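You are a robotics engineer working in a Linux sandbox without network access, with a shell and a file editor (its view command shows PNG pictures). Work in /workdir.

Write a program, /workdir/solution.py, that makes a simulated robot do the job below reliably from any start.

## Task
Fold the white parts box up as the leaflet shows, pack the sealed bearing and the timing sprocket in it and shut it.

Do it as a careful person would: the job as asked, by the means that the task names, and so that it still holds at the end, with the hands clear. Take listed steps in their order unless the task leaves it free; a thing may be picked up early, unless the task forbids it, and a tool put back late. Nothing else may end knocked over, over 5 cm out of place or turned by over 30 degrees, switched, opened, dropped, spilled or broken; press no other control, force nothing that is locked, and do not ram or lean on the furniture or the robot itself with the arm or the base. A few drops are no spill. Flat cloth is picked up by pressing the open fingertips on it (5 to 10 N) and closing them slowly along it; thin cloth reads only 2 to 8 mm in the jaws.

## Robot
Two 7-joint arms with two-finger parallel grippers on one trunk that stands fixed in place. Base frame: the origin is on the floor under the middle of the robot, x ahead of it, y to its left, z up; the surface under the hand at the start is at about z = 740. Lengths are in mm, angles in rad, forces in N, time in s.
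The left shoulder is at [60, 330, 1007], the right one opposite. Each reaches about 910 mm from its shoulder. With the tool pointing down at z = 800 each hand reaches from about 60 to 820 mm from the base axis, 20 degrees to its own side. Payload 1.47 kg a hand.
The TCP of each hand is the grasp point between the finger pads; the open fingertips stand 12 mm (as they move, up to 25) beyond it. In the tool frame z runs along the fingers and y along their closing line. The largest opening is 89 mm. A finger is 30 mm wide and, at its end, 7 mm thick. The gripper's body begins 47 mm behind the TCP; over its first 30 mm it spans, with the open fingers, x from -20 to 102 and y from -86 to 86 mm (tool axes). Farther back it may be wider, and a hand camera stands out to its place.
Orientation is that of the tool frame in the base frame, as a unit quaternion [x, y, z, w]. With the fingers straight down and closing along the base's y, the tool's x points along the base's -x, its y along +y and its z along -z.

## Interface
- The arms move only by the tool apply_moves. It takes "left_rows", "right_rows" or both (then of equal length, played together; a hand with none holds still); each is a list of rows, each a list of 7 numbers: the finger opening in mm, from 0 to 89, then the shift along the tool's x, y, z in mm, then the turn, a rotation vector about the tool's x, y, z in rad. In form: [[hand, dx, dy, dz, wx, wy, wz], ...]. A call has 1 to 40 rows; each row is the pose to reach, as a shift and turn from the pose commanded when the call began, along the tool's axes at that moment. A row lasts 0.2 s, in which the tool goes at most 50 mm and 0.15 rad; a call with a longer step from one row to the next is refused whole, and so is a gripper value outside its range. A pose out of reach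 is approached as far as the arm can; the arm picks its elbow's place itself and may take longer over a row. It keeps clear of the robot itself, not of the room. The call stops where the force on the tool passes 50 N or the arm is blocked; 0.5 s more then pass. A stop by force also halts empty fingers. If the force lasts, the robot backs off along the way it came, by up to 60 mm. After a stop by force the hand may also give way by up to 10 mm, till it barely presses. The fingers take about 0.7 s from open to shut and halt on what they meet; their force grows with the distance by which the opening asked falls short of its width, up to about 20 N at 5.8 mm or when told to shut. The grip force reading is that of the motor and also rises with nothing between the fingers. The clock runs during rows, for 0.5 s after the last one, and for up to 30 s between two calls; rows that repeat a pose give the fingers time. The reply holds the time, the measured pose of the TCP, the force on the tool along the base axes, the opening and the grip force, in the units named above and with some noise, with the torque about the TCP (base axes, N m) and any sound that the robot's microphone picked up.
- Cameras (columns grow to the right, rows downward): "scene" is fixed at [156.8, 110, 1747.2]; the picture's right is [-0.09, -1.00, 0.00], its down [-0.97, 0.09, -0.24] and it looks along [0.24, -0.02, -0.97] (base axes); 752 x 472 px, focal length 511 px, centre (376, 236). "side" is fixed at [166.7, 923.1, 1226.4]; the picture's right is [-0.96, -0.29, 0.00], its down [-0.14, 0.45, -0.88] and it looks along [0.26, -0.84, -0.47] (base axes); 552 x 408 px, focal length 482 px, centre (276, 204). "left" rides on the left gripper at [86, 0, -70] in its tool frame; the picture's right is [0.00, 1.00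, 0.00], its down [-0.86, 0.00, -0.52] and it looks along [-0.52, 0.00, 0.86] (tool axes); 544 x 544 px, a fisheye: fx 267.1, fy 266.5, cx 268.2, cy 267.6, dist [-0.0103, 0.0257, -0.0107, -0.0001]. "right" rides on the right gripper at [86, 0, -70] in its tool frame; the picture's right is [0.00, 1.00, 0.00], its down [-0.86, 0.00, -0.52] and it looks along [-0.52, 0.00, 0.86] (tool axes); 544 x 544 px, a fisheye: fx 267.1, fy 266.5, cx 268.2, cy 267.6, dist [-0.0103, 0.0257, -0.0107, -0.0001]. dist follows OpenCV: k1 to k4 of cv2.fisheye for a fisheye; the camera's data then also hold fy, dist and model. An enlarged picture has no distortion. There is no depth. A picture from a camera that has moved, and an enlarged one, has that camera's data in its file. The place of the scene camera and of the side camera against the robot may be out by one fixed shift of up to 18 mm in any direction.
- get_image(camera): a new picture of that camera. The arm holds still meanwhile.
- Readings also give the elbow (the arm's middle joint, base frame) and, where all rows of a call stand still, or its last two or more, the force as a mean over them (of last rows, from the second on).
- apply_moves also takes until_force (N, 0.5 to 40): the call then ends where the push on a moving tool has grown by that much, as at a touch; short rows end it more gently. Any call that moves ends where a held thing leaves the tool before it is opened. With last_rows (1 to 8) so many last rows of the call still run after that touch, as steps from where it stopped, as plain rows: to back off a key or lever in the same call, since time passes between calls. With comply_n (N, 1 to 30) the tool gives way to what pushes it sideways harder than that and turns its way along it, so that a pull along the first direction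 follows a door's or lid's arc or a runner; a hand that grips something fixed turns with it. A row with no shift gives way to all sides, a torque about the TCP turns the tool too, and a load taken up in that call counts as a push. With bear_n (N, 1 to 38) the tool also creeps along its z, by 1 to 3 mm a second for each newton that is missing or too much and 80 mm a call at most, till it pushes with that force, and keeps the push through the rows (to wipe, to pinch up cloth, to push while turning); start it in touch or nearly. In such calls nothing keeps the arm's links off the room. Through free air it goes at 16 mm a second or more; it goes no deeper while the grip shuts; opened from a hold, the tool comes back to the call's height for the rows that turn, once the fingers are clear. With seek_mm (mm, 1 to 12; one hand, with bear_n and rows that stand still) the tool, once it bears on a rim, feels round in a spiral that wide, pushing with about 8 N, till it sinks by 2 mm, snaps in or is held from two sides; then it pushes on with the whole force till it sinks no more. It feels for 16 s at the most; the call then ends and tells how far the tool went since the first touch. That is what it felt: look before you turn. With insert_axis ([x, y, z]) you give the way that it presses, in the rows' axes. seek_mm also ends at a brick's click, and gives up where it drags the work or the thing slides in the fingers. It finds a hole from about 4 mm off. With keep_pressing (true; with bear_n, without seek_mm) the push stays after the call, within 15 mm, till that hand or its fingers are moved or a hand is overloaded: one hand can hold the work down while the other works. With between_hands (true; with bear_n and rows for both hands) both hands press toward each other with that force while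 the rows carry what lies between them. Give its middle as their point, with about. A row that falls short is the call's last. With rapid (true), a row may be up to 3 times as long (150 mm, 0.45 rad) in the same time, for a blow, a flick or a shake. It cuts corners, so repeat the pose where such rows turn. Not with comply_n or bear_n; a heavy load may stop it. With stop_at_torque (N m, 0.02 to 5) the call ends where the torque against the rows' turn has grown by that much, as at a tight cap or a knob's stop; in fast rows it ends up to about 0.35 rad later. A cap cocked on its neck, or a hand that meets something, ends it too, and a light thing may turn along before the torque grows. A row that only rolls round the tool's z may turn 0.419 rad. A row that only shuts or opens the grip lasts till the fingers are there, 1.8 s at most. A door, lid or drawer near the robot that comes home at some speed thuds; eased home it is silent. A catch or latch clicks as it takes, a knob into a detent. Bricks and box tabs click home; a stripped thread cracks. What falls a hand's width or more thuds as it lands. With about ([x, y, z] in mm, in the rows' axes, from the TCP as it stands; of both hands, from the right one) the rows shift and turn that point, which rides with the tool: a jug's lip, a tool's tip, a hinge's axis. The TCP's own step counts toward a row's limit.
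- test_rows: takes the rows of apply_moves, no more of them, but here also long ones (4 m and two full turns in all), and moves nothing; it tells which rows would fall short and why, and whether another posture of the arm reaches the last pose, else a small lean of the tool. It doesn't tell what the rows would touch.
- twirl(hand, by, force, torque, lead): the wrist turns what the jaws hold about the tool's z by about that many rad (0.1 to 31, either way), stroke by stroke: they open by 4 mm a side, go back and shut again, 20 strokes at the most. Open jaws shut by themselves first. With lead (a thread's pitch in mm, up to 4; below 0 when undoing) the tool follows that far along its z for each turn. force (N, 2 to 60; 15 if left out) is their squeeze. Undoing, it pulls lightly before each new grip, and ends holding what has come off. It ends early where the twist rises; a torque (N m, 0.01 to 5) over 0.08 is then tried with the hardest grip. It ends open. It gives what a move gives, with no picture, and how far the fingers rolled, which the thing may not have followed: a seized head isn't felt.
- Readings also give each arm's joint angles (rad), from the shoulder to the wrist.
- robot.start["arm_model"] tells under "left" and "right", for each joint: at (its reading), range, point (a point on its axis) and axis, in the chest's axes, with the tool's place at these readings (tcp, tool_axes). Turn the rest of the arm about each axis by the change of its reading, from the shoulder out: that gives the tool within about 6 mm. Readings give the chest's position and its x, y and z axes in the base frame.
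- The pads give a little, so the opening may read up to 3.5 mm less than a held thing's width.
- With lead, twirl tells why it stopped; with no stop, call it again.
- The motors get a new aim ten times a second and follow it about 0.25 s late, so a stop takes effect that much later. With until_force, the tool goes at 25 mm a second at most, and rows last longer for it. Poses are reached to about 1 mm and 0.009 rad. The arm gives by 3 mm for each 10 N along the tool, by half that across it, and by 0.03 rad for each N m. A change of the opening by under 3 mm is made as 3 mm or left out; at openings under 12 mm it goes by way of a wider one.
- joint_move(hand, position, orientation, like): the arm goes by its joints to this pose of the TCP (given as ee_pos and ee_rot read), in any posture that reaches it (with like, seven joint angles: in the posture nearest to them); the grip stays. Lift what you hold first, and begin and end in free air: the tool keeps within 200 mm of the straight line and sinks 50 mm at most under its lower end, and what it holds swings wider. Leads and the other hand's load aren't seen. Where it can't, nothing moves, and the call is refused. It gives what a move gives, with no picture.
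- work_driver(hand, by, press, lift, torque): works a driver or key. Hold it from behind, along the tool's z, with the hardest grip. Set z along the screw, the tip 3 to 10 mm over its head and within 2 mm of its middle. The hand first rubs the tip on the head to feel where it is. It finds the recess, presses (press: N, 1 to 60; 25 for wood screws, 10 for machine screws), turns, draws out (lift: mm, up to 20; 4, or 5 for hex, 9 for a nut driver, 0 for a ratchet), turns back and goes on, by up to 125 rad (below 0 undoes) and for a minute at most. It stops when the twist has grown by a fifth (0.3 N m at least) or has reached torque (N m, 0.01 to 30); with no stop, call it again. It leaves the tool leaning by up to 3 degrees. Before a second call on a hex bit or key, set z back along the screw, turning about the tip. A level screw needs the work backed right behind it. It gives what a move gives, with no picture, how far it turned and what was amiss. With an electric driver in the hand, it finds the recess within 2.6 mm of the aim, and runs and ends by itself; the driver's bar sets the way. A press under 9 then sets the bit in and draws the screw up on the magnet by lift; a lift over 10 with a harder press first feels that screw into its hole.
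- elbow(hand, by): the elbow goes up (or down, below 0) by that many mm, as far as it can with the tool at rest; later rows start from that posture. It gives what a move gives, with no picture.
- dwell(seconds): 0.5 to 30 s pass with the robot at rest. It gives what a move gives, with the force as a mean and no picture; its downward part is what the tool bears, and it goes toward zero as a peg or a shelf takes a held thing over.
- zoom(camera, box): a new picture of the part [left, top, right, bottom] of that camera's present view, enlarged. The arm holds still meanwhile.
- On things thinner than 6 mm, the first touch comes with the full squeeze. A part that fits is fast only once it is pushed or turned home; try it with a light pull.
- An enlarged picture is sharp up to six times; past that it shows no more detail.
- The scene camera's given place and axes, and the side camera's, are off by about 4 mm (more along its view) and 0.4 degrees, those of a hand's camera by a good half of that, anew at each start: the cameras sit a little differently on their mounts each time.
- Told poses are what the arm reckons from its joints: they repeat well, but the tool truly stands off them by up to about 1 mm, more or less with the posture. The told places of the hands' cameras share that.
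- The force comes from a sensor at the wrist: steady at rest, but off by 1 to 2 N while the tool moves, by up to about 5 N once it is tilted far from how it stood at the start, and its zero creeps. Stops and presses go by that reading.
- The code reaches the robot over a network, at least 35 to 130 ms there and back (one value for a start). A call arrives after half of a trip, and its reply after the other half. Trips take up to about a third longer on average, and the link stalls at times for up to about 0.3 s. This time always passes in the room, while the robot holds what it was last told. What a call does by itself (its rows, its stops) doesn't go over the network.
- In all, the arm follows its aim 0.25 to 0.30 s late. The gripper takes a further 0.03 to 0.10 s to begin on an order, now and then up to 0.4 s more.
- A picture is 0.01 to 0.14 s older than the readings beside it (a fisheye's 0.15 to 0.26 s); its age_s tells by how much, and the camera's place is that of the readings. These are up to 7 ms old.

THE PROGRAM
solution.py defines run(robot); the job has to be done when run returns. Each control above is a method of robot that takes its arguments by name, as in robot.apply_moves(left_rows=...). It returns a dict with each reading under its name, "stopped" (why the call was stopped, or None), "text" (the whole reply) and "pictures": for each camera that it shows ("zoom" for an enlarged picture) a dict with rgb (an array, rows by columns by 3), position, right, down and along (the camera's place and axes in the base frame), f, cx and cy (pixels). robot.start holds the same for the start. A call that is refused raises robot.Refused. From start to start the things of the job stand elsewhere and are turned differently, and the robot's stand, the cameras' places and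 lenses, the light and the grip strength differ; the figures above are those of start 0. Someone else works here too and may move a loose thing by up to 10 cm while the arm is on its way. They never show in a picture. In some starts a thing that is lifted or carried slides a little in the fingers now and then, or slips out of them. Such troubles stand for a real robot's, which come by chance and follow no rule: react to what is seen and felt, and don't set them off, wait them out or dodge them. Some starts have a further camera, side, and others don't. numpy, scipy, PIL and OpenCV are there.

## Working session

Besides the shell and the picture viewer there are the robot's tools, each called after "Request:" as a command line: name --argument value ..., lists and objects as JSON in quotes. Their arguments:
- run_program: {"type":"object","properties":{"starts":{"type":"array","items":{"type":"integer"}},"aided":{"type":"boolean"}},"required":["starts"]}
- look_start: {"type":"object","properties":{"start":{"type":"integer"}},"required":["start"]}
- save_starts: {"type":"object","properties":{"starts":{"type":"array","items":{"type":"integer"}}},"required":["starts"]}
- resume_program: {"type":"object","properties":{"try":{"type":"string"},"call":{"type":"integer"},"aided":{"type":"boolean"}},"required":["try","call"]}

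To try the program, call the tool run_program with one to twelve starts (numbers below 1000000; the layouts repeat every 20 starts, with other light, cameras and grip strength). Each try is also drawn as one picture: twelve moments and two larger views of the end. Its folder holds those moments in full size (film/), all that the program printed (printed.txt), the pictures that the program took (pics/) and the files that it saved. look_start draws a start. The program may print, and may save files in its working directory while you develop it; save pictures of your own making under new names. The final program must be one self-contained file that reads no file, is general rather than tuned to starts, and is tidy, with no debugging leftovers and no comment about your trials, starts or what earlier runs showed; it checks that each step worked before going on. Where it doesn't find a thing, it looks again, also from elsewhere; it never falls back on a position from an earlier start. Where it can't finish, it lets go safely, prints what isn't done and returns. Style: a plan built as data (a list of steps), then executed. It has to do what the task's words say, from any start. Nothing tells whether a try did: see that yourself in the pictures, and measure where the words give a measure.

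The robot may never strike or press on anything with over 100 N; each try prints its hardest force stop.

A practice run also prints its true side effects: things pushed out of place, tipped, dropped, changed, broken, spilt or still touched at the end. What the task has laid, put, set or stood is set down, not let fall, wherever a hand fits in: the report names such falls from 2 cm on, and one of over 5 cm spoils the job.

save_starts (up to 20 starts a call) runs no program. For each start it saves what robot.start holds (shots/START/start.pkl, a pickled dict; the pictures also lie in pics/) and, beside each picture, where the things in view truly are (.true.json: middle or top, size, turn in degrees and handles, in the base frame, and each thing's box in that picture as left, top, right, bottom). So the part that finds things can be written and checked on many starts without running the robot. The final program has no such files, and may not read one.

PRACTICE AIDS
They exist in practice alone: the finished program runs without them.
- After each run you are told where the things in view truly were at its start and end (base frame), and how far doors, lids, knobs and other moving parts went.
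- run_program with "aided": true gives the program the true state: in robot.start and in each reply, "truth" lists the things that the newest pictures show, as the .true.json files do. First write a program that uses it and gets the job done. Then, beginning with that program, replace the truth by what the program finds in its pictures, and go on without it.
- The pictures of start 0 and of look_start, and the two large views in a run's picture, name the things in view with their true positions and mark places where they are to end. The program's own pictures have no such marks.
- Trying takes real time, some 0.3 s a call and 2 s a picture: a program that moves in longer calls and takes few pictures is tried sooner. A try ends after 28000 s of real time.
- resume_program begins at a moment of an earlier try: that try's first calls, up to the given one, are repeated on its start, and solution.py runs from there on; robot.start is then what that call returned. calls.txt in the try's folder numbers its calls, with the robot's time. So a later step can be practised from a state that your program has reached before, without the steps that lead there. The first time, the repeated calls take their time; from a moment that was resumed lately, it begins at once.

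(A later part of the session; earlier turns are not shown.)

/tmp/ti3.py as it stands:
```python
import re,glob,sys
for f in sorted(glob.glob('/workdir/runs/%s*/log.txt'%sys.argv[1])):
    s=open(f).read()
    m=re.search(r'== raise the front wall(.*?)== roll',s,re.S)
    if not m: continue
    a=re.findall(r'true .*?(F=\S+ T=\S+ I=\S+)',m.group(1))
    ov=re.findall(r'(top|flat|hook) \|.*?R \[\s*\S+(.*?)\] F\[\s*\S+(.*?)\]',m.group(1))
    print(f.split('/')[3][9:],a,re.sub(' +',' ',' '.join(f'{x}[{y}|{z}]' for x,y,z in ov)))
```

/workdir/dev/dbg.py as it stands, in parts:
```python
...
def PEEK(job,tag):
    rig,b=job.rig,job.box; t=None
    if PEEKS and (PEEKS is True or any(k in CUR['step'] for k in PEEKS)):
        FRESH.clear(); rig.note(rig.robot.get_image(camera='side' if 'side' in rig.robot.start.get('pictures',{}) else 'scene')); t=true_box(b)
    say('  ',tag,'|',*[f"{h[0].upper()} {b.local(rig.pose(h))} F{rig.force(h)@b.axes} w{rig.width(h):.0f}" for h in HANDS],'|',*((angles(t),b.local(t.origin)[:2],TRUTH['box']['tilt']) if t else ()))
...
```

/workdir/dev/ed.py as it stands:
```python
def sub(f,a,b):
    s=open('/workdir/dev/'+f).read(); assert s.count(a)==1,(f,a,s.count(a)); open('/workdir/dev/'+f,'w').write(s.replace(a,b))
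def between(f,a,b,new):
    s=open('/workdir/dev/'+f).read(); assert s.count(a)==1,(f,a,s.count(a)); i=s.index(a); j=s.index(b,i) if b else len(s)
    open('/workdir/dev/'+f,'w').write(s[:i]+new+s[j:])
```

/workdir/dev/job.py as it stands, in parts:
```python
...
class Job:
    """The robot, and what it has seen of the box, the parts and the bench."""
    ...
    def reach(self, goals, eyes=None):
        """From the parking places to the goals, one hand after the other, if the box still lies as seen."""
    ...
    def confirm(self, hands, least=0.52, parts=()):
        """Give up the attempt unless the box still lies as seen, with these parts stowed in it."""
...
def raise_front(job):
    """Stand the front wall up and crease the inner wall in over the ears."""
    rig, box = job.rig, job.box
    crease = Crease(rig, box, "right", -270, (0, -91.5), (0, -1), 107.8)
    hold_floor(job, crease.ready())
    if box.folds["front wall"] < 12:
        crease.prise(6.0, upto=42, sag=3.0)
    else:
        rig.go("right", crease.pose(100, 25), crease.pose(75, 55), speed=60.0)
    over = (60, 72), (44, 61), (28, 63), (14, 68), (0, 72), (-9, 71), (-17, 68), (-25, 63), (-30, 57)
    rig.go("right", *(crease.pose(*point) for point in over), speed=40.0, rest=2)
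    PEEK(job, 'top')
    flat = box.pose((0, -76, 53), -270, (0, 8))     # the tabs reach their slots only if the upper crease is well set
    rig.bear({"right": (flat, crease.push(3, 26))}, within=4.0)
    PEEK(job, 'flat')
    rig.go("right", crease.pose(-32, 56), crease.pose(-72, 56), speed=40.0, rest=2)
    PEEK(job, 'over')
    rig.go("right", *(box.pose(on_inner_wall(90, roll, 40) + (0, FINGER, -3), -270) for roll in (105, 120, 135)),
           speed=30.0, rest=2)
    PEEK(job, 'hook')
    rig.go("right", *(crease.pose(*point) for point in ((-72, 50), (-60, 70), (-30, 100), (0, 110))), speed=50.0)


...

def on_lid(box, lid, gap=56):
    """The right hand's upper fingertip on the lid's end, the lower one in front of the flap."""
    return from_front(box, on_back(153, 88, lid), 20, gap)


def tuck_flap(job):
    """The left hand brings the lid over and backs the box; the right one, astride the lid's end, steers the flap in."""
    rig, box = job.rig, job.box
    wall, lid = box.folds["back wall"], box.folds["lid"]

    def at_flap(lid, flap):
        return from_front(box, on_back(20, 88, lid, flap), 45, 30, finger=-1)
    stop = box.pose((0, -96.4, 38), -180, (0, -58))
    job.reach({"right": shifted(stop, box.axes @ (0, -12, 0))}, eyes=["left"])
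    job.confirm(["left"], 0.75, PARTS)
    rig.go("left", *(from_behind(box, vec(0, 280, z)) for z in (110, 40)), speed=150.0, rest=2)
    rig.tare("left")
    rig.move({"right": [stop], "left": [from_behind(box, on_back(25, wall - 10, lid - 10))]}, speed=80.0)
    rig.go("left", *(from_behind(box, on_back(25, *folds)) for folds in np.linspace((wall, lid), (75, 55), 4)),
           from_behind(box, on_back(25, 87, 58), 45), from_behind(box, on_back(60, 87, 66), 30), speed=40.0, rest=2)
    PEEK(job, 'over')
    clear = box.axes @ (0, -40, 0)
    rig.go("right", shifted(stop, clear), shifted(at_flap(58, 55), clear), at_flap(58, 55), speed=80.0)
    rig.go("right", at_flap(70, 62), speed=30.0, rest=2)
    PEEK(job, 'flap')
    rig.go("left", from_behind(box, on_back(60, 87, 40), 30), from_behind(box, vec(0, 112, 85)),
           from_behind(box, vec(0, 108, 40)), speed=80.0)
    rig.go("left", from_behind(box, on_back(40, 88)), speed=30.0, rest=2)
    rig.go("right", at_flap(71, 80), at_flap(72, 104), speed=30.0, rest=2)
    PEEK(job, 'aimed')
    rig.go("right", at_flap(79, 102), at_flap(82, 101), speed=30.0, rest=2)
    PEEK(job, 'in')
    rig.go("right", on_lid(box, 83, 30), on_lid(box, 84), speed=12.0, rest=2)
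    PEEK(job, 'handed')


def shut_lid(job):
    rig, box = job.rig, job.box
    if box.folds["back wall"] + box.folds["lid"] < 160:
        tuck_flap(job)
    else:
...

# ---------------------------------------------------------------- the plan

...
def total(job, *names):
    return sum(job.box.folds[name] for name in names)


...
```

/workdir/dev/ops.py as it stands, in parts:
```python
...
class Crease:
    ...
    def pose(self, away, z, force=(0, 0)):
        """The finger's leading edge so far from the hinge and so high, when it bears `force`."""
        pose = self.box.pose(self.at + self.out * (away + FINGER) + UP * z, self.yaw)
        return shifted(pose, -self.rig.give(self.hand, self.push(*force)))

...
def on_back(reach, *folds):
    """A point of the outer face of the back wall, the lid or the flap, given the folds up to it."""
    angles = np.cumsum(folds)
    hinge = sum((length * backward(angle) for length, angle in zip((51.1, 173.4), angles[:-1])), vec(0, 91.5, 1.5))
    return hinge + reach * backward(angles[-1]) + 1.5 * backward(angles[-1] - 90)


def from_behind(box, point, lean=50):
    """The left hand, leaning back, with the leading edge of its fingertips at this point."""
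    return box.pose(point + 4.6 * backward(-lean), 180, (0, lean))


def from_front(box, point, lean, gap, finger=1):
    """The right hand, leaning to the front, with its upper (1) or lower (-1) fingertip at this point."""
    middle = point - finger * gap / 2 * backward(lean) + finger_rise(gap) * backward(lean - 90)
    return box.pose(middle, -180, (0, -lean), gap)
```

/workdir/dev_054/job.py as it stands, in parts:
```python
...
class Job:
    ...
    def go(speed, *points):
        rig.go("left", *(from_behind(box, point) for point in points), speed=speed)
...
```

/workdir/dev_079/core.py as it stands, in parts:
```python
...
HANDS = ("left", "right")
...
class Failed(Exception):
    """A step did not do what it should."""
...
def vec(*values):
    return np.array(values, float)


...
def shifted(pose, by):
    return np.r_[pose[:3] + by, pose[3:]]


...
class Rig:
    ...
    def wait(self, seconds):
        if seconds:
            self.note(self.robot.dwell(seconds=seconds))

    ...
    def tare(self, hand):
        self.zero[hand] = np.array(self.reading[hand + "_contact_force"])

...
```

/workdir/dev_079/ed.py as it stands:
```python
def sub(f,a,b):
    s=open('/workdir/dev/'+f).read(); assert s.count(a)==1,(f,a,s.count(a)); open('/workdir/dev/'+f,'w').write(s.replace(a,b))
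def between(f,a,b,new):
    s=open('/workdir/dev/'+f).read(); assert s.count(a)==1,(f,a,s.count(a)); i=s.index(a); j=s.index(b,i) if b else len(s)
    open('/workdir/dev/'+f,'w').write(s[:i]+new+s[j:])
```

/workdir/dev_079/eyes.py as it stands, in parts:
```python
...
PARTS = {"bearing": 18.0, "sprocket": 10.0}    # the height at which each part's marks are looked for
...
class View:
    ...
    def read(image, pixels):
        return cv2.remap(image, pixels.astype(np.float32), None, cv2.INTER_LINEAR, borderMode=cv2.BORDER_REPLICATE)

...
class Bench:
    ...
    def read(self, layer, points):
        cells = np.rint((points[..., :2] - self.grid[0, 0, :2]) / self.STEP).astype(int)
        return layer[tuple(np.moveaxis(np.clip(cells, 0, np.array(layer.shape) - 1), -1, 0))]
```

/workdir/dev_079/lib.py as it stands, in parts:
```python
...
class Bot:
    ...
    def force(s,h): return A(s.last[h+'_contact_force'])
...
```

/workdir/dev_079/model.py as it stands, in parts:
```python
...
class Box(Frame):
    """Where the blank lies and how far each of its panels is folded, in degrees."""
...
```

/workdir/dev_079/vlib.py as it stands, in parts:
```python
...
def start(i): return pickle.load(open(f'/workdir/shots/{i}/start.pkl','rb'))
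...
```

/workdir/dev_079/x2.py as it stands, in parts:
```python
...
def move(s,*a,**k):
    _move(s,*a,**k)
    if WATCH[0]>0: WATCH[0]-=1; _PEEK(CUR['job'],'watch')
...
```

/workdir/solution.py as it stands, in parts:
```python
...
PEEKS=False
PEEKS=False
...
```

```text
truly, at the end (base frame, mm): white parts box middle [453.0, -104.0, 741.0], turned 1.0 degrees; sealed bearing middle [418.0, -106.0, 752.0], turned -110.0 degrees; white parts box inside top [453.0, -102.0, 743.0], turned 1.0 degrees; timing sprocket middle [486.0, -104.0, 753.0], turned -180.0 degrees; white parts box lid flap middle [455.0, -182.0, 813.0], turned to 89.1 degrees (shut 90.0, open 0.0); white parts box wall top middle [455.0, -192.0, 792.0], turned to 94.9 degrees (shut 90.0, open 0.0); white parts box left front ear middle [398.0, -193.0, 767.0], turned to 89.6 degrees (shut 90.0, open 0.0); white parts box left lid wing middle [373.0, -103.0, 794.0], turned to 96.2 degrees (shut 90.0, open 0.0); white parts box lid middle [453.0, -93.0, 813.0], turned to 80.1 degrees (shut 90.0, open 0.0); white parts box front wall middle [455.0, -195.0, 767.0], turned to 89.4 degrees (shut 90.0, open 0.0); white parts box inner wall middle [455.0, -188.0, 767.0], turned to 84.3 degrees (shut 90.0, open 0.0); white parts box left side middle [367.0, -106.0, 767.0], turned to 89.7 degrees (shut 90.0, open 0.0); white parts box right front ear middle [513.0, -191.0, 767.0], turned to 89.6 degrees (shut 90.0, open 0.0); white parts box right lid wing middle [533.0, -99.0, 794.0], turned to 97.6 degrees (shut 90.0, open 0.0); white parts box left back ear middle [393.0, -16.0, 767.0], turned to 89.4 degrees (shut 90.0, open 0.0); white parts box right side middle [540.0, -102.0, 767.0], turned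 to 89.7 degrees (shut 90.0, open 0.0)
truly, parts that move: white parts box back wall turns from 90 (shut) to 0 (open) degrees: -0 at the start, -0.1 to 90.4 on the way, 86.3 at the end; white parts box right side turns from 90 (shut) to 0 (open) degrees: 0 at the start, 0 to 143.7 on the way, 89.7 at the end; white parts box right back ear turns from 90 (shut) to 0 (open) degrees: 0 at the start, -20.9 to 171.7 on the way, 89.4 at the end; white parts box inner wall turns from 90 (shut) to 0 (open) degrees: 0 at the start, 0 to 108.8 on the way, 84.3 at the end; white parts box left side turns from 90 (shut) to 0 (open) degrees: 0 at the start, 0 to 145.4 on the way, 89.7 at the end; white parts box left back ear turns from 90 (shut) to 0 (open) degrees: 0 at the start, -25.7 to 171.3 on the way, 89.4 at the end; white parts box wall top turns from 90 (shut) to 0 (open) degrees: -0 at the start, -0 to 97.2 on the way, 94.9 at the end; white parts box right front ear turns from 90 (shut) to 0 (open) degrees: -0 at the start, -20.9 to 169.3 on the way, 89.6 at the end
TROUBLE shut the lid : a move was cut short (stopped in row 3 (right hand): the held thing left the tool; the commanded pose is now the measured one)
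TROUBLE shut the lid : a move was cut short (stopped in row 11 (right hand): the force on the tool passed its limit at 54 N (the readings are from after the stop); the commanded pose is now the measur
TROUBLE shut the lid : a move was cut short (stopped in row 11 (right hand): the force on the tool passed its limit at 53 N (the readings are from after the stop); the commanded pose is now the measur
TROUBLE shut the lid : a move was cut short (stopped in row 11 (right hand): the force on the tool passed its limit at 54 N (the readings are from after the stop); the commanded pose is now the measur
TROUBLE shut the lid : a move was cut short (stopped in row 11 (right hand): the force on the tool passed its limit at 54 N (the readings are from after the stop); the commanded pose is now the measur
Could not shut the lid: a move was cut short (stopped in row 11 (right hand): the force on the tool passed its limit at 54 N (the readings are from after the stop); the commanded pose is now the measured one).
Not done: shut the lid

start 56: the program ran to its end; ended at 1226 s after 631 calls; force stops 0; side effects: none; picture: runs/080_start56/film.png
truly, at the start (base frame, mm): white parts box middle [564.0, 100.0, 741.0], turned -2.0 degrees; sealed bearing middle [410.0, -139.0, 749.0], turned -41.0 degrees; white parts box inside top [564.0, 102.0, 743.0], turned -2.0 degrees; timing sprocket middle [536.0, -243.0, 750.0], turned -106.0 degrees; white parts box left side middle [452.0, 103.0, 741.0], turned to 0.0 degrees (shut 90.0, open 0.0); white parts box left back ear middle [456.0, 220.0, 741.0], turned to 0.0 degrees (shut 90.0, open 0.0); white parts box back wall middle [568.0, 217.0, 741.0], turned to -0.0 degrees (shut 90.0, open 0.0);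 white parts box left front ear middle [449.0, -14.0, 741.0], turned to -0.0 degrees (shut 90.0, open 0.0); white parts box left lid wing middle [469.0, 335.0, 741.0], turned to 0.0 degrees (shut 90.0, open 0.0); white parts box lid middle [571.0, 329.0, 741.0], turned to 0.0 degrees (shut 90.0, open 0.0); white parts box front wall middle [561.0, -17.0, 741.0], turned to -0.0 degrees (shut 90.0, open 0.0); white parts box wall top middle [560.0, -46.0, 741.0], turned to -0.0 degrees (shut 90.0, open 0.0); white parts box right side middle [676.0, 96.0, 741.0], turned to 0.0 degrees (shut 90.0, open 0.0); white parts box right back ear middle [680.0, 213.0, 741.0], turned to 0.0 degrees (shut 90.0, open 0.0); white parts box inner wall middle [559.0, -75.0, 741.0], turned to 0.0 degrees (shut 90.0, open 0.0); white parts box right lid wing middle [673.0, 329.0, 741.0], turned to 0.0 degrees (shut 90.0, open 0.0)
truly, at the end (base frame, mm): white parts box middle [482.0, -92.0, 741.0], turned 0.0 degrees; sealed bearing middle [448.0, -91.0, 752.0], turned 29.0 degrees; white parts box inside top [482.0, -90.0, 743.0], turned 0.0 degrees; timing sprocket middle [516.0, -91.0, 753.0], turned -47.0 degrees; white parts box wall top middle [482.0, -180.0, 793.0], turned to 89.5 degrees (shut 90.0, open 0.0); white parts box left front ear middle [425.0, -180.0, 767.0], turned to 89.6 degrees (shut 90.0, open 0.0); white parts box front wall middle [482.0, -184.0, 767.0], turned to 89.4 degrees (shut 90.0, open 0.0); white parts box lid flap middle [482.0, -172.0, 769.0], turned to 86.6 degrees (shut 90.0, open 0.0); white parts box inner wall middle [482.0, -177.0, 767.0], turned to 89.7 degrees (shut 90.0, open 0.0); white parts box lid middle [482.0, -85.0, 791.0],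 turned to 93.2 degrees (shut 90.0, open 0.0); white parts box left lid wing middle [402.0, -88.0, 771.0], turned to 96.6 degrees (shut 90.0, open 0.0); white parts box left side middle [395.0, -92.0, 767.0], turned to 89.4 degrees (shut 90.0, open 0.0); white parts box right front ear middle [539.0, -180.0, 767.0], turned to 89.6 degrees (shut 90.0, open 0.0); white parts box right lid wing middle [561.0, -88.0, 771.0], turned to 97.9 degrees (shut 90.0, open 0.0); white parts box right side middle [569.0, -92.0, 767.0], turned to 89.4 degrees (shut 90.0, open 0.0); white parts box left back ear middle [424.0, -3.0, 767.0], turned to 89.4 degrees (shut 90.0, open 0.0)
truly, parts that move: white parts box left side turns from 90 (shut) to 0 (open) degrees: 0 at the start, 0 to 145.6 on the way, 89.4 at the end; white parts box left back ear turns from 90 (shut) to 0 (open) degrees: 0 at the start, -26.1 to 171.4 on the way, 89.4 at the end; white parts box back wall turns from 90 (shut) to 0 (open) degrees: -0 at the start, -0.1 to 89.7 on the way, 87.6 at the end; white parts box left front ear turns from 90 (shut) to 0 (open) degrees: -0 at the start, -26.2 to 169 on the way, 89.6 at the end; white parts box left lid wing turns from 90 (shut) to 0 (open) degrees: 0 at the start, 0 to 170.1 on the way, 96.6 at the end; white parts box lid turns from 90 (shut) to 0 (open) degrees: 0 at the start, -1.8 to 93.2 on the way, 93.2 at the end; white parts box front wall turns from 90 (shut) to 0 (open) degrees: -0 at the start, -0 to 90.6 on the way, 89.4 at the end; white parts box wall top turns from 90 (shut) to 0 (open) degrees: -0 at the start, -0 to 97.2 on the way, 89.5 at the end
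The box is folded, packed and shut.
```

```bash
cd /workdir/dev; python3 /tmp/ti3.py 080; ./lg 080_start55 'shut the lid' XXX 200; echo; ./lg 080_start80 'shut the lid' XXX 200
```

```text
47 ['F=48 T=51 I=19'] top[ -72.6 59.2| -1. 3.6] flat[ -73. 51.8| -1.4 23.5] hook[ -37.5 25.7| 2.5 1.7]
48 ['F=49 T=54 I=15'] top[ -72.8 59. | -0.7 3.5] flat[ -74.5 52.1| -0.4 23.8] hook[ -38.6 26.4| 0.9 4.5]
53 ['F=51 T=52 I=14'] top[ -74.8 59.3| -2.6 3.9] flat[ -74.4 53.8| -0.9 24.2] hook[ -38.4 26.1| 1.6 3.7]
55 ['F=48 T=53 I=18'] top[ -72.7 59.4| -0.8 4.3] flat[ -73.2 52. | -0.3 22.4] hook[ -38.6 25.8| 2.4 1.7]
56 ['F=48 T=52 I=18'] top[ -73.7 59.3| 0.1 4.1] flat[ -74.3 51.9| -1. 24.8] hook[ -38.7 25.1| 3.1 1.6]
80 ['F=47 T=49 I=24'] top[ -72.8 59.5| -0.2 4.2] flat[ -73.3 51. | -0.5 22.9] hook[ -38.1 25.6| 2.3 2.8]
82 ['F=49 T=54 I=14'] top[ -74.1 59.3| -0.3 3.1] flat[ -74.4 51.7| -1.4 22.9] hook[ -38.9 26.8| 2.1 3.9]
89 ['F=47 T=48 I=22'] top[ -73.1 59.3| -0.5 4.2] flat[ -72.7 52.1| -1. 23.3] hook[ -37.7 25.3| 2.8 2.6]
90 ['F=48 T=52 I=18'] top[ -74.7 58.9| -0.1 4.4] flat[ -73.4 51.4| -1.6 23. ] hook[ -38.6 24.6| 2.3 1.4]
93 ['F=49 T=54 I=14'] top[ -73.2 59.7| -0.5 4.2] flat[ -74.1 52.1| -0.7 22.7] hook[ -38.1 27.3| 1.7 3.7]
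94 ['F=38 T=49 I=14'] top[ -73.1 58.9| -0.2 5.2] flat[ -72. 52.9| 0.1 16.4] hook[ -40.6 24. | 0.4 0.3]
99 ['F=51 T=50 I=15'] top[ -74.8 59.2| -3.4 5.2] flat[ -74.4 55.2| -1. 23.7] hook[ -38.9 26.2| 1.6 3.9]
== shut the lid t=1128 call=616
 confirm 0.97 moved 0.9
 confirm 0.98 moved 0.9
 over | L [0.1 45.3 79.4] F[1.3 0.2 1.5] w0 R [-0.1 -97.5 38.3] F[0.1 -2.1 -0.4] w0 |
 flap | L [0.1 45.6 78.9] F[1.7 0.3 -0.1] w0 R [0. -74. 117.5] F[-0.3 -0.6 0.4] w30 |
 aimed | L [-0.1 98.9 37.3] F[0.3 2.8 -0.6] w0 R [0.7 -65. 104. ] F[0.9 -3.5 1.2] w30 |
 in | L [-0.2 98.7 37.4] F[0.7 2.8 -1.1] w0 R [1.7 -70.5 80.7] F[-2.9 -3.9 14.8] w33 |
 MSG stopped in row 3 (right hand): the held thing left the tool; the commanded pose is now the measured one
 FAIL right [2.4 -71.6 83.6] [454.9 -162.7 823.6 -179.3 0.1 -30.3 56. ] [-0.5 0. 2.2] [0.2 0. -0. 2.4 0.8 0.7 -0.5]
TROUBLE shut the lid : a move was cut short (stopped in row 3 (right hand): the held thing left the tool; the commanded pose is now the measured one)
 true [451.8 -91.6 0.4] F=89 T=90 I=89 B?88 L=80 W-=96 W+=98 P=89 b[-35.8 -2.1 12. ] s[33.2 -1.6 13. ] tilt 0
 seen [452. -92.2 0.4] F=89 T=82 I=83 B=85 L=81 W-=96 W+=99 P=83 agree 1.00
 VISION ERR [0.2 -0.6 -0. ] {'T': -8, 'I': -6, 'P': -6}
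 parts b[-35.8 -1.4] s[34. -1.6] ['bearing', 'sprocket']
 confirm 0.82 moved 0.5
 MSG stopped in row 11 (right hand): the force on the tool passed its limit at 54 N (the readings are from after the stop); the commanded pose is now the measured one
 FAIL right [3.2 -75.3 71. ] [455.8 -167.4 811. -177.8 0.6 -23.8 56. ] [-0.4 -0.6 2.3] [0.1 0.1 0.1 2.4 0.7 0.7 -0.4]
TROUBLE shut the lid : a move was cut short (stopped in row 11 (right hand): the force on the tool passed its limit at 54 N (the readings are from after the stop); the commanded pose is now the measur
 true [452.3 -94.1 0.4] F=89 T=94 I=85 B?88 L=80 W-=96 W+=98 P=89 b[-35.3 -1.6 12. ] s[32.7 -2.1 13. ] tilt 0
 seen [452.3 -94.5 0.3] F=89 T=82 I=83 B=85 L=81 W-=96 W+=99 P=86 agree 1.00
 VISION ERR [-0.1 -0.4 -0.1] {'T': -12}
 parts b[-36. 0.9] s[33.8 0.8] ['bearing', 'sprocket']
 confirm 0.88 moved 0.5
 MSG stopped in row 11 (right hand): the force on the tool passed its limit at 53 N (the readings are from after the stop); the commanded pose is now the measured one
 FAIL right [1.8 -76.3 71.7] [454.5 -170.8 811.7 -178.4 0.4 -23. 56. ] [0.6 0.4 -0.7] [0.1 0. 0.1 2.5 0.7 0.7 -0.3]
TROUBLE shut the lid : a move was cut short (stopped in row 11 (right hand): the force on the tool passed its limit at 53 N (the readings are from after the stop); the commanded pose is now the measur
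 true [452.7 -97.4 0.7] F=90 T=94 I=85 B?88 L=80 W-=96 W+=98 P=89 b[-35.8 -2.2 12. ] s[33.2 -2. 13. ] tilt 0
 seen [452.7 -97.9 0.6] F=89 T=82 I=83 B=85 L=81 W-=96 W+=99 P=86 agree 1.00
 VISION ERR [-0. -0.5 -0.1] {'T': -13}
 parts b[-36.4 4.5] s[33.4 4.1] ['bearing', 'sprocket']
 confirm 0.90 moved 0.7
 MSG stopped in row 11 (right hand): the force on the tool passed its limit at 54 N (the readings are from after the stop); the commanded pose is now the measured one
 FAIL right [1.3 -76.3 70.8] [454.8 -174.2 810.8 -177.7 1.1 -23.4 56. ] [0.7 0.6 -0.2] [0.1 0. 0.1 2.4 0.7 0.7 -0.4]
TROUBLE shut the lid : a move was cut short (stopped in row 11 (right hand): the force on the tool passed its limit at 54 N (the readings are from after the stop); the commanded pose is now the measur
 true [452.7 -100.1 0.7] F=89 T=95 I=84 B?88 L=80 W-=96 W+=98 P=89 b[-35.7 -1.4 12. ] s[33.2 -2.3 13. ] tilt 0
 seen [453. -101. 0.7] F=89 T=82 I=83 B=85 L=81 W-=96 W+=99 P=84 agree 1.00
 VISION ERR [0.3 -0.9 -0. ] {'T': -13, 'P': -5}
 parts b[-36.7 7.6] s[33.1 7.1] ['bearing', 'sprocket']
 confirm 0.91 moved 0.7
 MSG stopped in row 11 (right hand): the force on the tool passed its limit at 54 N (the readings are from after the stop); the commanded pose is now the measured one
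 FAIL right [2.2 -77.7 70.8] [456.1 -178.7 810.8 -178. 0. -22.7 56. ] [0.2 -1.8 3.7] [0.1 0. 0.1 2.5 0.6 0.7 -0.3]
TROUBLE shut the lid : a move was cut short (stopped in row 11 (right hand): the force on the tool passed its limit at 54 N (the readings are from after the stop); the commanded pose is now the measur
 true [453.3 -103.9 1.1] F=89 T=95 I=84 B?88 L=80 W-=96 W+=98 P=89 b[-35.3 -1.4 12. ] s[32.7 -0.8 13. ] tilt 0
 seen [453.5 -104.2 1.2] F=89 T=82 I=83 B=85 L=81 W-=96 W+=99 P=83 agree 1.00
 VISION ERR [0.2 -0.3 0.1] {'T': -13, 'P': -6}
 parts b[-37. 11.1] s[32.8 10. ] ['bearing', 'sprocket']
END t= 1348.1

== shut the lid t=1081 call=622
 confirm 0.91 moved 1.1
 confirm 0.91 moved 1.1
 over | L [0.1 45.6 79. ] F[0. 1.1 0.9] w0 R [-0.8 -97.5 37.6] F[0.4 -1.2 -0.3] w0 |
 flap | L [0.2 45.6 78.9] F[0.4 0.2 0.4] w0 R [-0.7 -73.9 116.4] F[-0.4 0.2 0.5] w30 |
 aimed | L [0.1 99. 37.4] F[0.3 2.9 0.4] w0 R [-0.2 -65. 103.1] F[0.1 -3. 1.1] w30 |
 in | L [-0. 98.7 37.5] F[1.1 2.6 -0.1] w0 R [0.9 -70.3 81.2] F[-5.5 -4.7 18.2] w32 |
 MSG stopped in row 3 (right hand): the held thing left the tool; the commanded pose is now the measured one
 FAIL right [1.1 -72.5 83.1] [456.4 -164.9 823.1 -178.6 0.6 -28.6 56. ] [-0.3 -1.1 0.4] [0.2 0. -0. 2.4 0.8 0.7 -0.4]
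TROUBLE shut the lid : a move was cut short (stopped in row 3 (right hand): the held thing left the tool; the commanded pose is now the measured one)
 true [455.3 -92.6 1.1] F=89 T=89 I=90 B?88 L=44 W-=96 W+=98 P=58 b[-34.3 -1.7 12. ] s[33.7 -1. 13. ] tilt 0
 seen [454.6 -93.6 0.9] F=90 T=85 I=87 B=43 L=47 W-=96 W+=98 P=60 agree 1.00
 parts b[-34. 0.2] s[34.5 1.4] ['bearing', 'sprocket']
 confirm 1.00 moved 1.2
 confirm 1.00 moved 1.3
 over | L [1. 45.1 78.9] F[-0.1 0.4 1.1] w0 R [1. -96.9 37.7] F[-0.1 0.3 0.2] w0 |
 flap | L [1. 45.1 78.7] F[0.1 0.1 0.3] w0 R [0.7 -73.6 116.8] F[-0.1 0. 0.4] w30 |
 aimed | L [0.6 98.6 37.4] F[0.1 2.8 0.2] w0 R [1.1 -63.5 103.4] F[0.5 -2.6 1.2] w30 |
 in | L [0.5 98.1 37.5] F[0.3 2.4 0.2] w0 R [1. -68.8 73.8] F[-0.3 -2.2 0.9] w30 |
 handed | L [0.1 97.5 37.3] F[0. 0.3 -0.1] w0 R [1. -83.4 63.7] F[0.3 0.7 1.8] w56 |
 pressed | L [0.1 97.5 37.2] F[-0.1 0. -0.1] w0 R [1.2 -85. 39.9] F[-0.2 -0.3 0.5] w56 |
 true [455.3 -94.6 1.1] F=89 T=89 I=90 B?88 L=93 W-=96 W+=98 P=87 b[-34.3 -0.7 12. ] s[33.7 -1. 13. ] tilt 0
 seen [454.8 -95.4 1. ] F=89 T=85 I=87 B=86 L=93 W-=96 W+=98 P=84 agree 1.00
 VISION ERR [-0.5 -0.7 -0.1] {'S-': 5}
 parts b[-34.2 2. ] s[34.3 3.2] ['bearing', 'sprocket']
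END t= 1245.5
```

```bash
cd /workdir/runs; for d in 080_*; do echo "$d $(sed -n '/== shut the lid/,$p' $d/log.txt | grep -E 'confirm' | head -2 | awk '{printf "%s ",$2}') $(sed -n '/== shut the lid/,$p' $d/log.txt | grep -E '^ +(flap|aimed|in|handed) ' | head -4| sed -E 's/\| L \[[^]]*\] F\[[^]]*\] w0 R//; s/ +/ /g; s/\[ /[/g; s/\|//' | tr -d '\n')"; done
```

```text
080_start47 1.00 0.99   flap [-0.5 -73.7 116.4] F[0.2 -0.7 0.7] w30  aimed [-0.1 -63.9 102.9] F[0.2 -3.3 1.2] w30  in [-0. -69.1 73.6] F[-0.1 -2.4 0.7] w30  handed [-0.2 -83.7 62.9] F[0.3 -0. 0.7] w56 
080_start48 0.98 0.97   flap [0.5 -73.9 117.1] F[0. 0.4 0.2] w30  aimed [0.4 -63.8 103.6] F[1.4 -2.3 0.8] w30  in [-0. -68.7 74. ] F[0.5 -1.5 0.2] w30  handed [0.2 -83.3 64. ] F[0.4 1.7 0.6] w56 
080_start53 0.98 0.97   flap [0.2 -73. 116.6] F[0.3 -0.2 0.3] w30  aimed [0.2 -63.2 103.5] F[0.4 -2.8 1. ] w30  in [0.3 -68.9 74.2] F[0.2 -2.4 0.4] w30  handed [-0.1 -84. 63.7] F[0.6 0.5 0.7] w56 
080_start55 0.97 0.98   flap [0. -74. 117.5] F[-0.3 -0.6 0.4] w30  aimed [0.7 -65. 104. ] F[0.9 -3.5 1.2] w30  in [1.7 -70.5 80.7] F[-2.9 -3.9 14.8] w33 
080_start56 0.98 0.98   flap [-0.4 -73.4 117.3] F[0.3 -0.1 0.3] w30  aimed [-0.1 -64.3 104. ] F[-0. -2.9 0.8] w30  in [-0.1 -69.3 73.8] F[0.5 -2.4 0.6] w30  handed [-0.2 -83.8 63.9] F[1.9 0.2 1.1] w56 
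080_start80 0.91 0.91   flap [-0.7 -73.9 116.4] F[-0.4 0.2 0.5] w30  aimed [-0.2 -65. 103.1] F[0.1 -3. 1.1] w30  in [0.9 -70.3 81.2] F[-5.5 -4.7 18.2] w32  flap [0.7 -73.6 116.8] F[-0.1 0. 0.4] w30 
080_start82 0.94 0.94   flap [-0.2 -73.8 117.2] F[-0.1 -0.7 0.1] w30  aimed [0.2 -63.7 102.8] F[0.6 -3.3 0.6] w31  in [0.1 -69.3 73.3] F[-0.1 -2.5 0.4] w30  handed [0. -83.1 62.8] F[0.6 0.1 0.7] w56 
080_start89 0.99 0.99   flap [0.4 -73.7 116.9] F[-0.2 0. 0.5] w30  aimed [0.5 -64.5 102.7] F[1. -2.8 1.2] w30  in [0.8 -68.9 74.5] F[0.1 -2.3 0.5] w30  handed [0.2 -83.6 63.5] F[0.1 0.8 1.2] w56 
080_start90 0.96 0.96   flap [0.2 -74.1 116.7] F[-0.1 0. 0.2] w30  aimed [0.6 -63.9 103. ] F[0.3 -2.7 0.4] w30  in [0.9 -69.2 74. ] F[-0.1 -1.9 0.2] w30  handed [0. -84. 63.8] F[0. 0.9 -0.3] w56 
080_start93 0.98 0.98   flap [-0.4 -73.2 116.7] F[-0.3 -0.1 0.3] w30  aimed [0.2 -64.2 103.6] F[0.6 -2.6 0.9] w31  in [0. -69.4 74. ] F[-0.1 -1.5 0.7] w31  handed [0.3 -83.4 63.6] F[-0.5 0.8 1. ] w56 
080_start94 0.90 0.91   flap [-0.5 -73.8 116.1] F[0. 0. 0.] w30  aimed [0.1 -64.8 102.8] F[-0.4 -3.7 0.9] w30  in [0.4 -69.9 72.9] F[-0.3 -2.7 0.4] w30  handed [-0.2 -84.3 63.5] F[0.1 0.4 0.5] w56 
080_start99 0.97 0.96   flap [0.4 -73.6 117.2] F[-0.3 -0.7 0.7] w30  aimed [0.6 -64.3 103.2] F[0.4 -3.1 1.1] w30  in [0.3 -69.3 74.7] F[-0.4 -2.6 0.5] w30  handed [-0.3 -83.5 63.6] F[-0.7 -1. 0.7] w56 
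```

```bash
cd /workdir/dev; python3 - <<'E'
from ed import *
sub('job.py','''    over = (60, 72), (44, 61), (28, 63), (14, 68), (0, 72), (-9, 71), (-17, 68), (-25, 63), (-30, 57)
    rig.go("right", *(crease.pose(*point) for point in over), speed=40.0, rest=2)
''','''    up = (60, 72), (40, 80), (15, 88), (0, 92), (-12, 90), (26, 90), (30, 62)
    over = (14, 66), (0, 70), (-10, 69), (-18, 65), (-25, 61), (-30, 57)
    rig.go("right", *(crease.pose(*point) for point in up + over), speed=40.0, rest=2)
''')
s=open('job.py').read()
a=s.index('def on_lid('); b=s.index('# ---------------------------------------------------------------- the plan')
s=s[:a]+'''def on_lid(box, lid, gap=56):
    """The right hand's upper fingertip on the lid's end, the lower one in front of the flap."""
    return from_front(box, on_back(153, 88, lid), 20, gap)


def on_flap(box, lid, flap):
    """The right hand's lower fingertip on the flap, the upper one just over the lid."""
    return from_front(box, on_back(20, 88, lid, flap), 45, 30, finger=-1)


def bring_lid_over(job):
    """The left hand pushes the lid over, leaves it to the right one, and goes to back the box."""
    rig, box = job.rig, job.box
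    wall, lid = box.folds["back wall"], box.folds["lid"]
    stop = box.pose((0, -96.4, 38), -180, (0, -58))
    job.reach({"right": shifted(stop, box.axes @ (0, -12, 0))}, eyes=["left"])
    job.confirm(["left"], 0.75, PARTS)
    rig.go("left", *(from_behind(box, vec(0, 280, z)) for z in (110, 40)), speed=150.0, rest=2)
    rig.tare("left")
    rig.move({"right": [stop], "left": [from_behind(box, on_back(25, wall - 10, lid - 10))]}, speed=80.0)
    rig.go("left", *(from_behind(box, on_back(25, *folds)) for folds in np.linspace((wall, lid), (75, 55), 4)),
           from_behind(box, on_back(25, 87, 58), 45), from_behind(box, on_back(60, 87, 66), 30), speed=40.0, rest=2)
    PEEK(job, 'over')
    clear = box.axes @ (0, -40, 0)
    rig.go("right", shifted(stop, clear), shifted(on_flap(box, 58, 55), clear), on_flap(box, 58, 55), speed=80.0)
    rig.go("right", on_flap(box, 70, 62), speed=30.0, rest=2)
    PEEK(job, 'flap')
    rig.go("left", from_behind(box, on_back(60, 87, 40), 30), from_behind(box, vec(0, 112, 85)),
           from_behind(box, vec(0, 108, 40)), speed=80.0)
    rig.go("left", from_behind(box, on_back(40, 88)), speed=30.0, rest=2)


def tuck_flap(job, lid):
    """Steer the flap in behind the front wall, further in if it lands on the wall's top."""
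    rig, box = job.rig, job.box
    rig.go("right", on_flap(box, lid, 80), on_flap(box, lid, 112), speed=30.0, rest=2)
    PEEK(job, 'aimed')
    for flap in (112, 120):
        rig.go("right", on_flap(box, 76, flap), on_flap(box, 82, flap - 5), speed=30.0, rest=2)
        PEEK(job, 'in')
        if rig.force("right")[2] < 6:
            return rig.go("right", on_lid(box, 83, 30), on_lid(box, 84), speed=12.0, rest=2)
    raise Failed("the flap does not go in")


def shut_lid(job):
    """Go on from wherever the lid stands: open, with its flap on the front wall, or with its flap in."""
    rig, box = job.rig, job.box
    lid = total(job, "back wall", "lid") - 88
    if lid < 72:
        bring_lid_over(job)
    else:
        job.reach({"right": on_lid(box, 70) if lid > 82 else shifted(on_flap(box, lid, 80), box.axes @ (0, -15, 0)),
                   "left": from_behind(box, vec(0, 125, 40))})
        rig.go("left", from_behind(box, on_back(40, 88)), speed=30.0)
    if lid <= 82:
        tuck_flap(job, max(lid, 72))
    PEEK(job, 'handed')
    for angle in (86, 88, 90, 93):
        rig.go("right", on_lid(box, angle), speed=30.0, rest=2)
        if rig.force("right")[2] > 15:
            raise Failed("something keeps the lid from shutting")
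    rig.wait(8)
    PEEK(job, 'pressed')
    rig.go("right", on_lid(box, 80), speed=30.0)
    rig.go("left", shifted(rig.aim["left"], box.axes @ (0, 30, 0)), speed=30.0)


'''+s[b:]
open('job.py','w').write(s)
E
./mk -r 080_start55 'shut the lid' "PEEKS=True" "HOLD=True"; grep -n "" ../runs/080_start55/calls.txt | sed -n 612,650p
```

```text
080_start55 shut the lid call 616
612:612 1123.0 s apply_moves
613:613 1126.1 s apply_moves
614:614 1127.6 s apply_moves
615:615 1127.7 s get_image
616:616 1127.9 s get_image
617:617 1129.6 s apply_moves
618:618 1130.9 s apply_moves
619:619 1133.6 s apply_moves
620:620 1133.7 s get_image
621:621 1135.4 s apply_moves
622:622 1135.5 s get_image
623:623 1138.7 s apply_moves
624:624 1141.0 s apply_moves
625:625 1146.5 s apply_moves
626:626 1150.0 s apply_moves
627:627 1152.4 s apply_moves
628:628 1154.9 s apply_moves
629:629 1156.6 s apply_moves
630:630 1158.5 s apply_moves
631:631 1160.8 s apply_moves
632:632 1162.3 s apply_moves
633:633 1163.2 s apply_moves
634:634 1164.9 s apply_moves
635:635 1166.3 s apply_moves
636:636 1168.0 s apply_moves
637:637 1168.9 s apply_moves
638:638 1169.7 s apply_moves
639:639 1171.8 s apply_moves
640:640 1173.1 s apply_moves
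641:641 1173.2 s get_image
642:642 1173.3 s get_image
643:643 1178.0 s apply_moves
644:644 1179.3 s apply_moves
645:645 1181.4 s apply_moves
646:646 1183.9 s apply_moves
647:647 1184.0 s get_image
648:648 1184.1 s get_image
649:649 1185.9 s apply_moves
650:650 1187.8 s apply_moves
```

```bash
cd /workdir/dev; cat > x7.py <<'E'

_j7=Job.__init__
def j7(s,robot):
    global RESUME,PEEKS
    if robot.start['clock']<50:
        del RESUME; PEEKS=False; return _j7(s,robot)
    _j7(s,robot)
    for h in HANDS: s.rig.aim[h]=np.r_[s.rig.pose(h)[:4],0,0,0]
    s.box=Box(452,-92.2,0.4,s.box.folds|{'back wall':85,'lid':81,'flap':83})
Job.__init__=j7
E
./mk -r 080_start55 'shut the lid' "PEEKS=True" "HOLD=True" x7.py; ./mk "PEEKS=False" "HOLD=True"; python3 mock.py 8 | tail -3; ./mk -r 080_start55 'shut the lid' "PEEKS=True" "HOLD=True" x7.py
```

```text
080_start55 shut the lid call 616
TROUBLE fold the back wall : the card's edge slid off the finger
The box is folded, packed and shut.
915.8000000000019 483 49
080_start55 shut the lid call 616
```

Request:
resume_program --try "080_start55" --call 642 --aided true

```text
start 55: the program ran to its end; ended at 1280 s after 30 calls; force stops 0; side effects: none; picture: runs/081_start55/film.png
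truly, at the start (base frame, mm): white parts box middle [406.0, 133.0, 741.0], turned -5.0 degrees; sealed bearing middle [494.0, -111.0, 749.0], turned -134.0 degrees; white parts box inside top [407.0, 134.0, 743.0], turned -5.0 degrees; timing sprocket middle [576.0, -114.0, 750.0], turned 164.0 degrees; white parts box back wall middle [417.0, 250.0, 741.0], turned to -0.0 degrees (shut 90.0, open 0.0); white parts box right side middle [518.0, 123.0, 741.0], turned to 0.0 degrees (shut 90.0, open 0.0); white parts box right back ear middle [528.0, 239.0, 741.0], turned to 0.0 degrees (shut 90.0, open 0.0); white parts box inner wall middle [391.0, -41.0, 741.0], turned to 0.0 degrees (shut 90.0, open 0.0); white parts box left side middle [295.0, 143.0, 741.0], turned to 0.0 degrees (shut 90.0, open 0.0); white parts box left back ear middle [305.0, 259.0, 741.0], turned to 0.0 degrees (shut 90.0, open 0.0); white parts box wall top middle [393.0, -13.0, 741.0], turned to -0.0 degrees (shut 90.0, open 0.0); white parts box right front ear middle [507.0, 6.0, 741.0], turned to -0.0 degrees (shut 90.0, open 0.0); white parts box front wall middle [396.0, 16.0, 741.0], turned to -0.0 degrees (shut 90.0, open 0.0); white parts box lid middle [427.0, 361.0, 741.0], turned to 0.0 degrees (shut 90.0, open 0.0); white parts box left front ear middle [284.0, 26.0, 741.0], turned to -0.0 degrees (shut 90.0, open 0.0); white parts box right lid wing middle [529.0, 355.0, 741.0], turned to 0.0 degrees (shut 90.0, open 0.0)
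truly, at the end (base frame, mm): white parts box middle [452.0, -94.0, 741.0], turned 0.0 degrees; sealed bearing middle [417.0, -96.0, 752.0], turned -111.0 degrees; white parts box inside top [452.0, -92.0, 743.0], turned 0.0 degrees; timing sprocket middle [485.0, -96.0, 753.0], turned 179.0 degrees; white parts box wall top middle [453.0, -183.0, 793.0], turned to 89.9 degrees (shut 90.0, open 0.0); white parts box left front ear middle [395.0, -183.0, 767.0], turned to 89.6 degrees (shut 90.0, open 0.0); white parts box front wall middle [453.0, -186.0, 767.0], turned to 89.4 degrees (shut 90.0, open 0.0); white parts box lid flap middle [453.0, -174.0, 768.0], turned to 86.3 degrees (shut 90.0, open 0.0); white parts box inner wall middle [453.0, -179.0, 767.0], turned to 89.3 degrees (shut 90.0, open 0.0); white parts box lid middle [452.0, -87.0, 791.0], turned to 93.4 degrees (shut 90.0, open 0.0); white parts box left lid wing middle [372.0, -91.0, 771.0], turned to 96.2 degrees (shut 90.0, open 0.0); white parts box left side middle [366.0, -95.0, 767.0], turned to 89.5 degrees (shut 90.0, open 0.0); white parts box right front ear middle [510.0, -182.0, 767.0], turned to 89.6 degrees (shut 90.0, open 0.0); white parts box right lid wing middle [532.0, -89.0, 771.0], turned to 97.6 degrees (shut 90.0, open 0.0); white parts box right side middle [539.0, -93.0, 767.0], turned to 89.4 degrees (shut 90.0, open 0.0); white parts box left back ear middle [394.0, -6.0, 767.0], turned to 89.4 degrees (shut 90.0, open 0.0)
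truly, parts that move: white parts box back wall turns from 90 (shut) to 0 (open) degrees: -0 at the start, -0.1 to 90.4 on the way, 87.6 at the end; white parts box right side turns from 90 (shut) to 0 (open) degrees: 0 at the start, 0 to 143.7 on the way, 89.4 at the end; white parts box right back ear turns from 90 (shut) to 0 (open) degrees: 0 at the start, -20.9 to 171.7 on the way, 89.4 at the end; white parts box inner wall turns from 90 (shut) to 0 (open) degrees: 0 at the start, 0 to 108.8 on the way, 89.3 at the end; white parts box left side turns from 90 (shut) to 0 (open) degrees: 0 at the start, 0 to 145.4 on the way, 89.5 at the end; white parts box left back ear turns from 90 (shut) to 0 (open) degrees: 0 at the start, -25.7 to 171.3 on the way, 89.4 at the end; white parts box wall top turns from 90 (shut) to 0 (open) degrees: -0 at the start, -0 to 97.2 on the way, 89.9 at the end; white parts box right front ear turns from 90 (shut) to 0 (open) degrees: -0 at the start, -20.9 to 169.3 on the way, 89.6 at the end
The box is folded, packed and shut.
```

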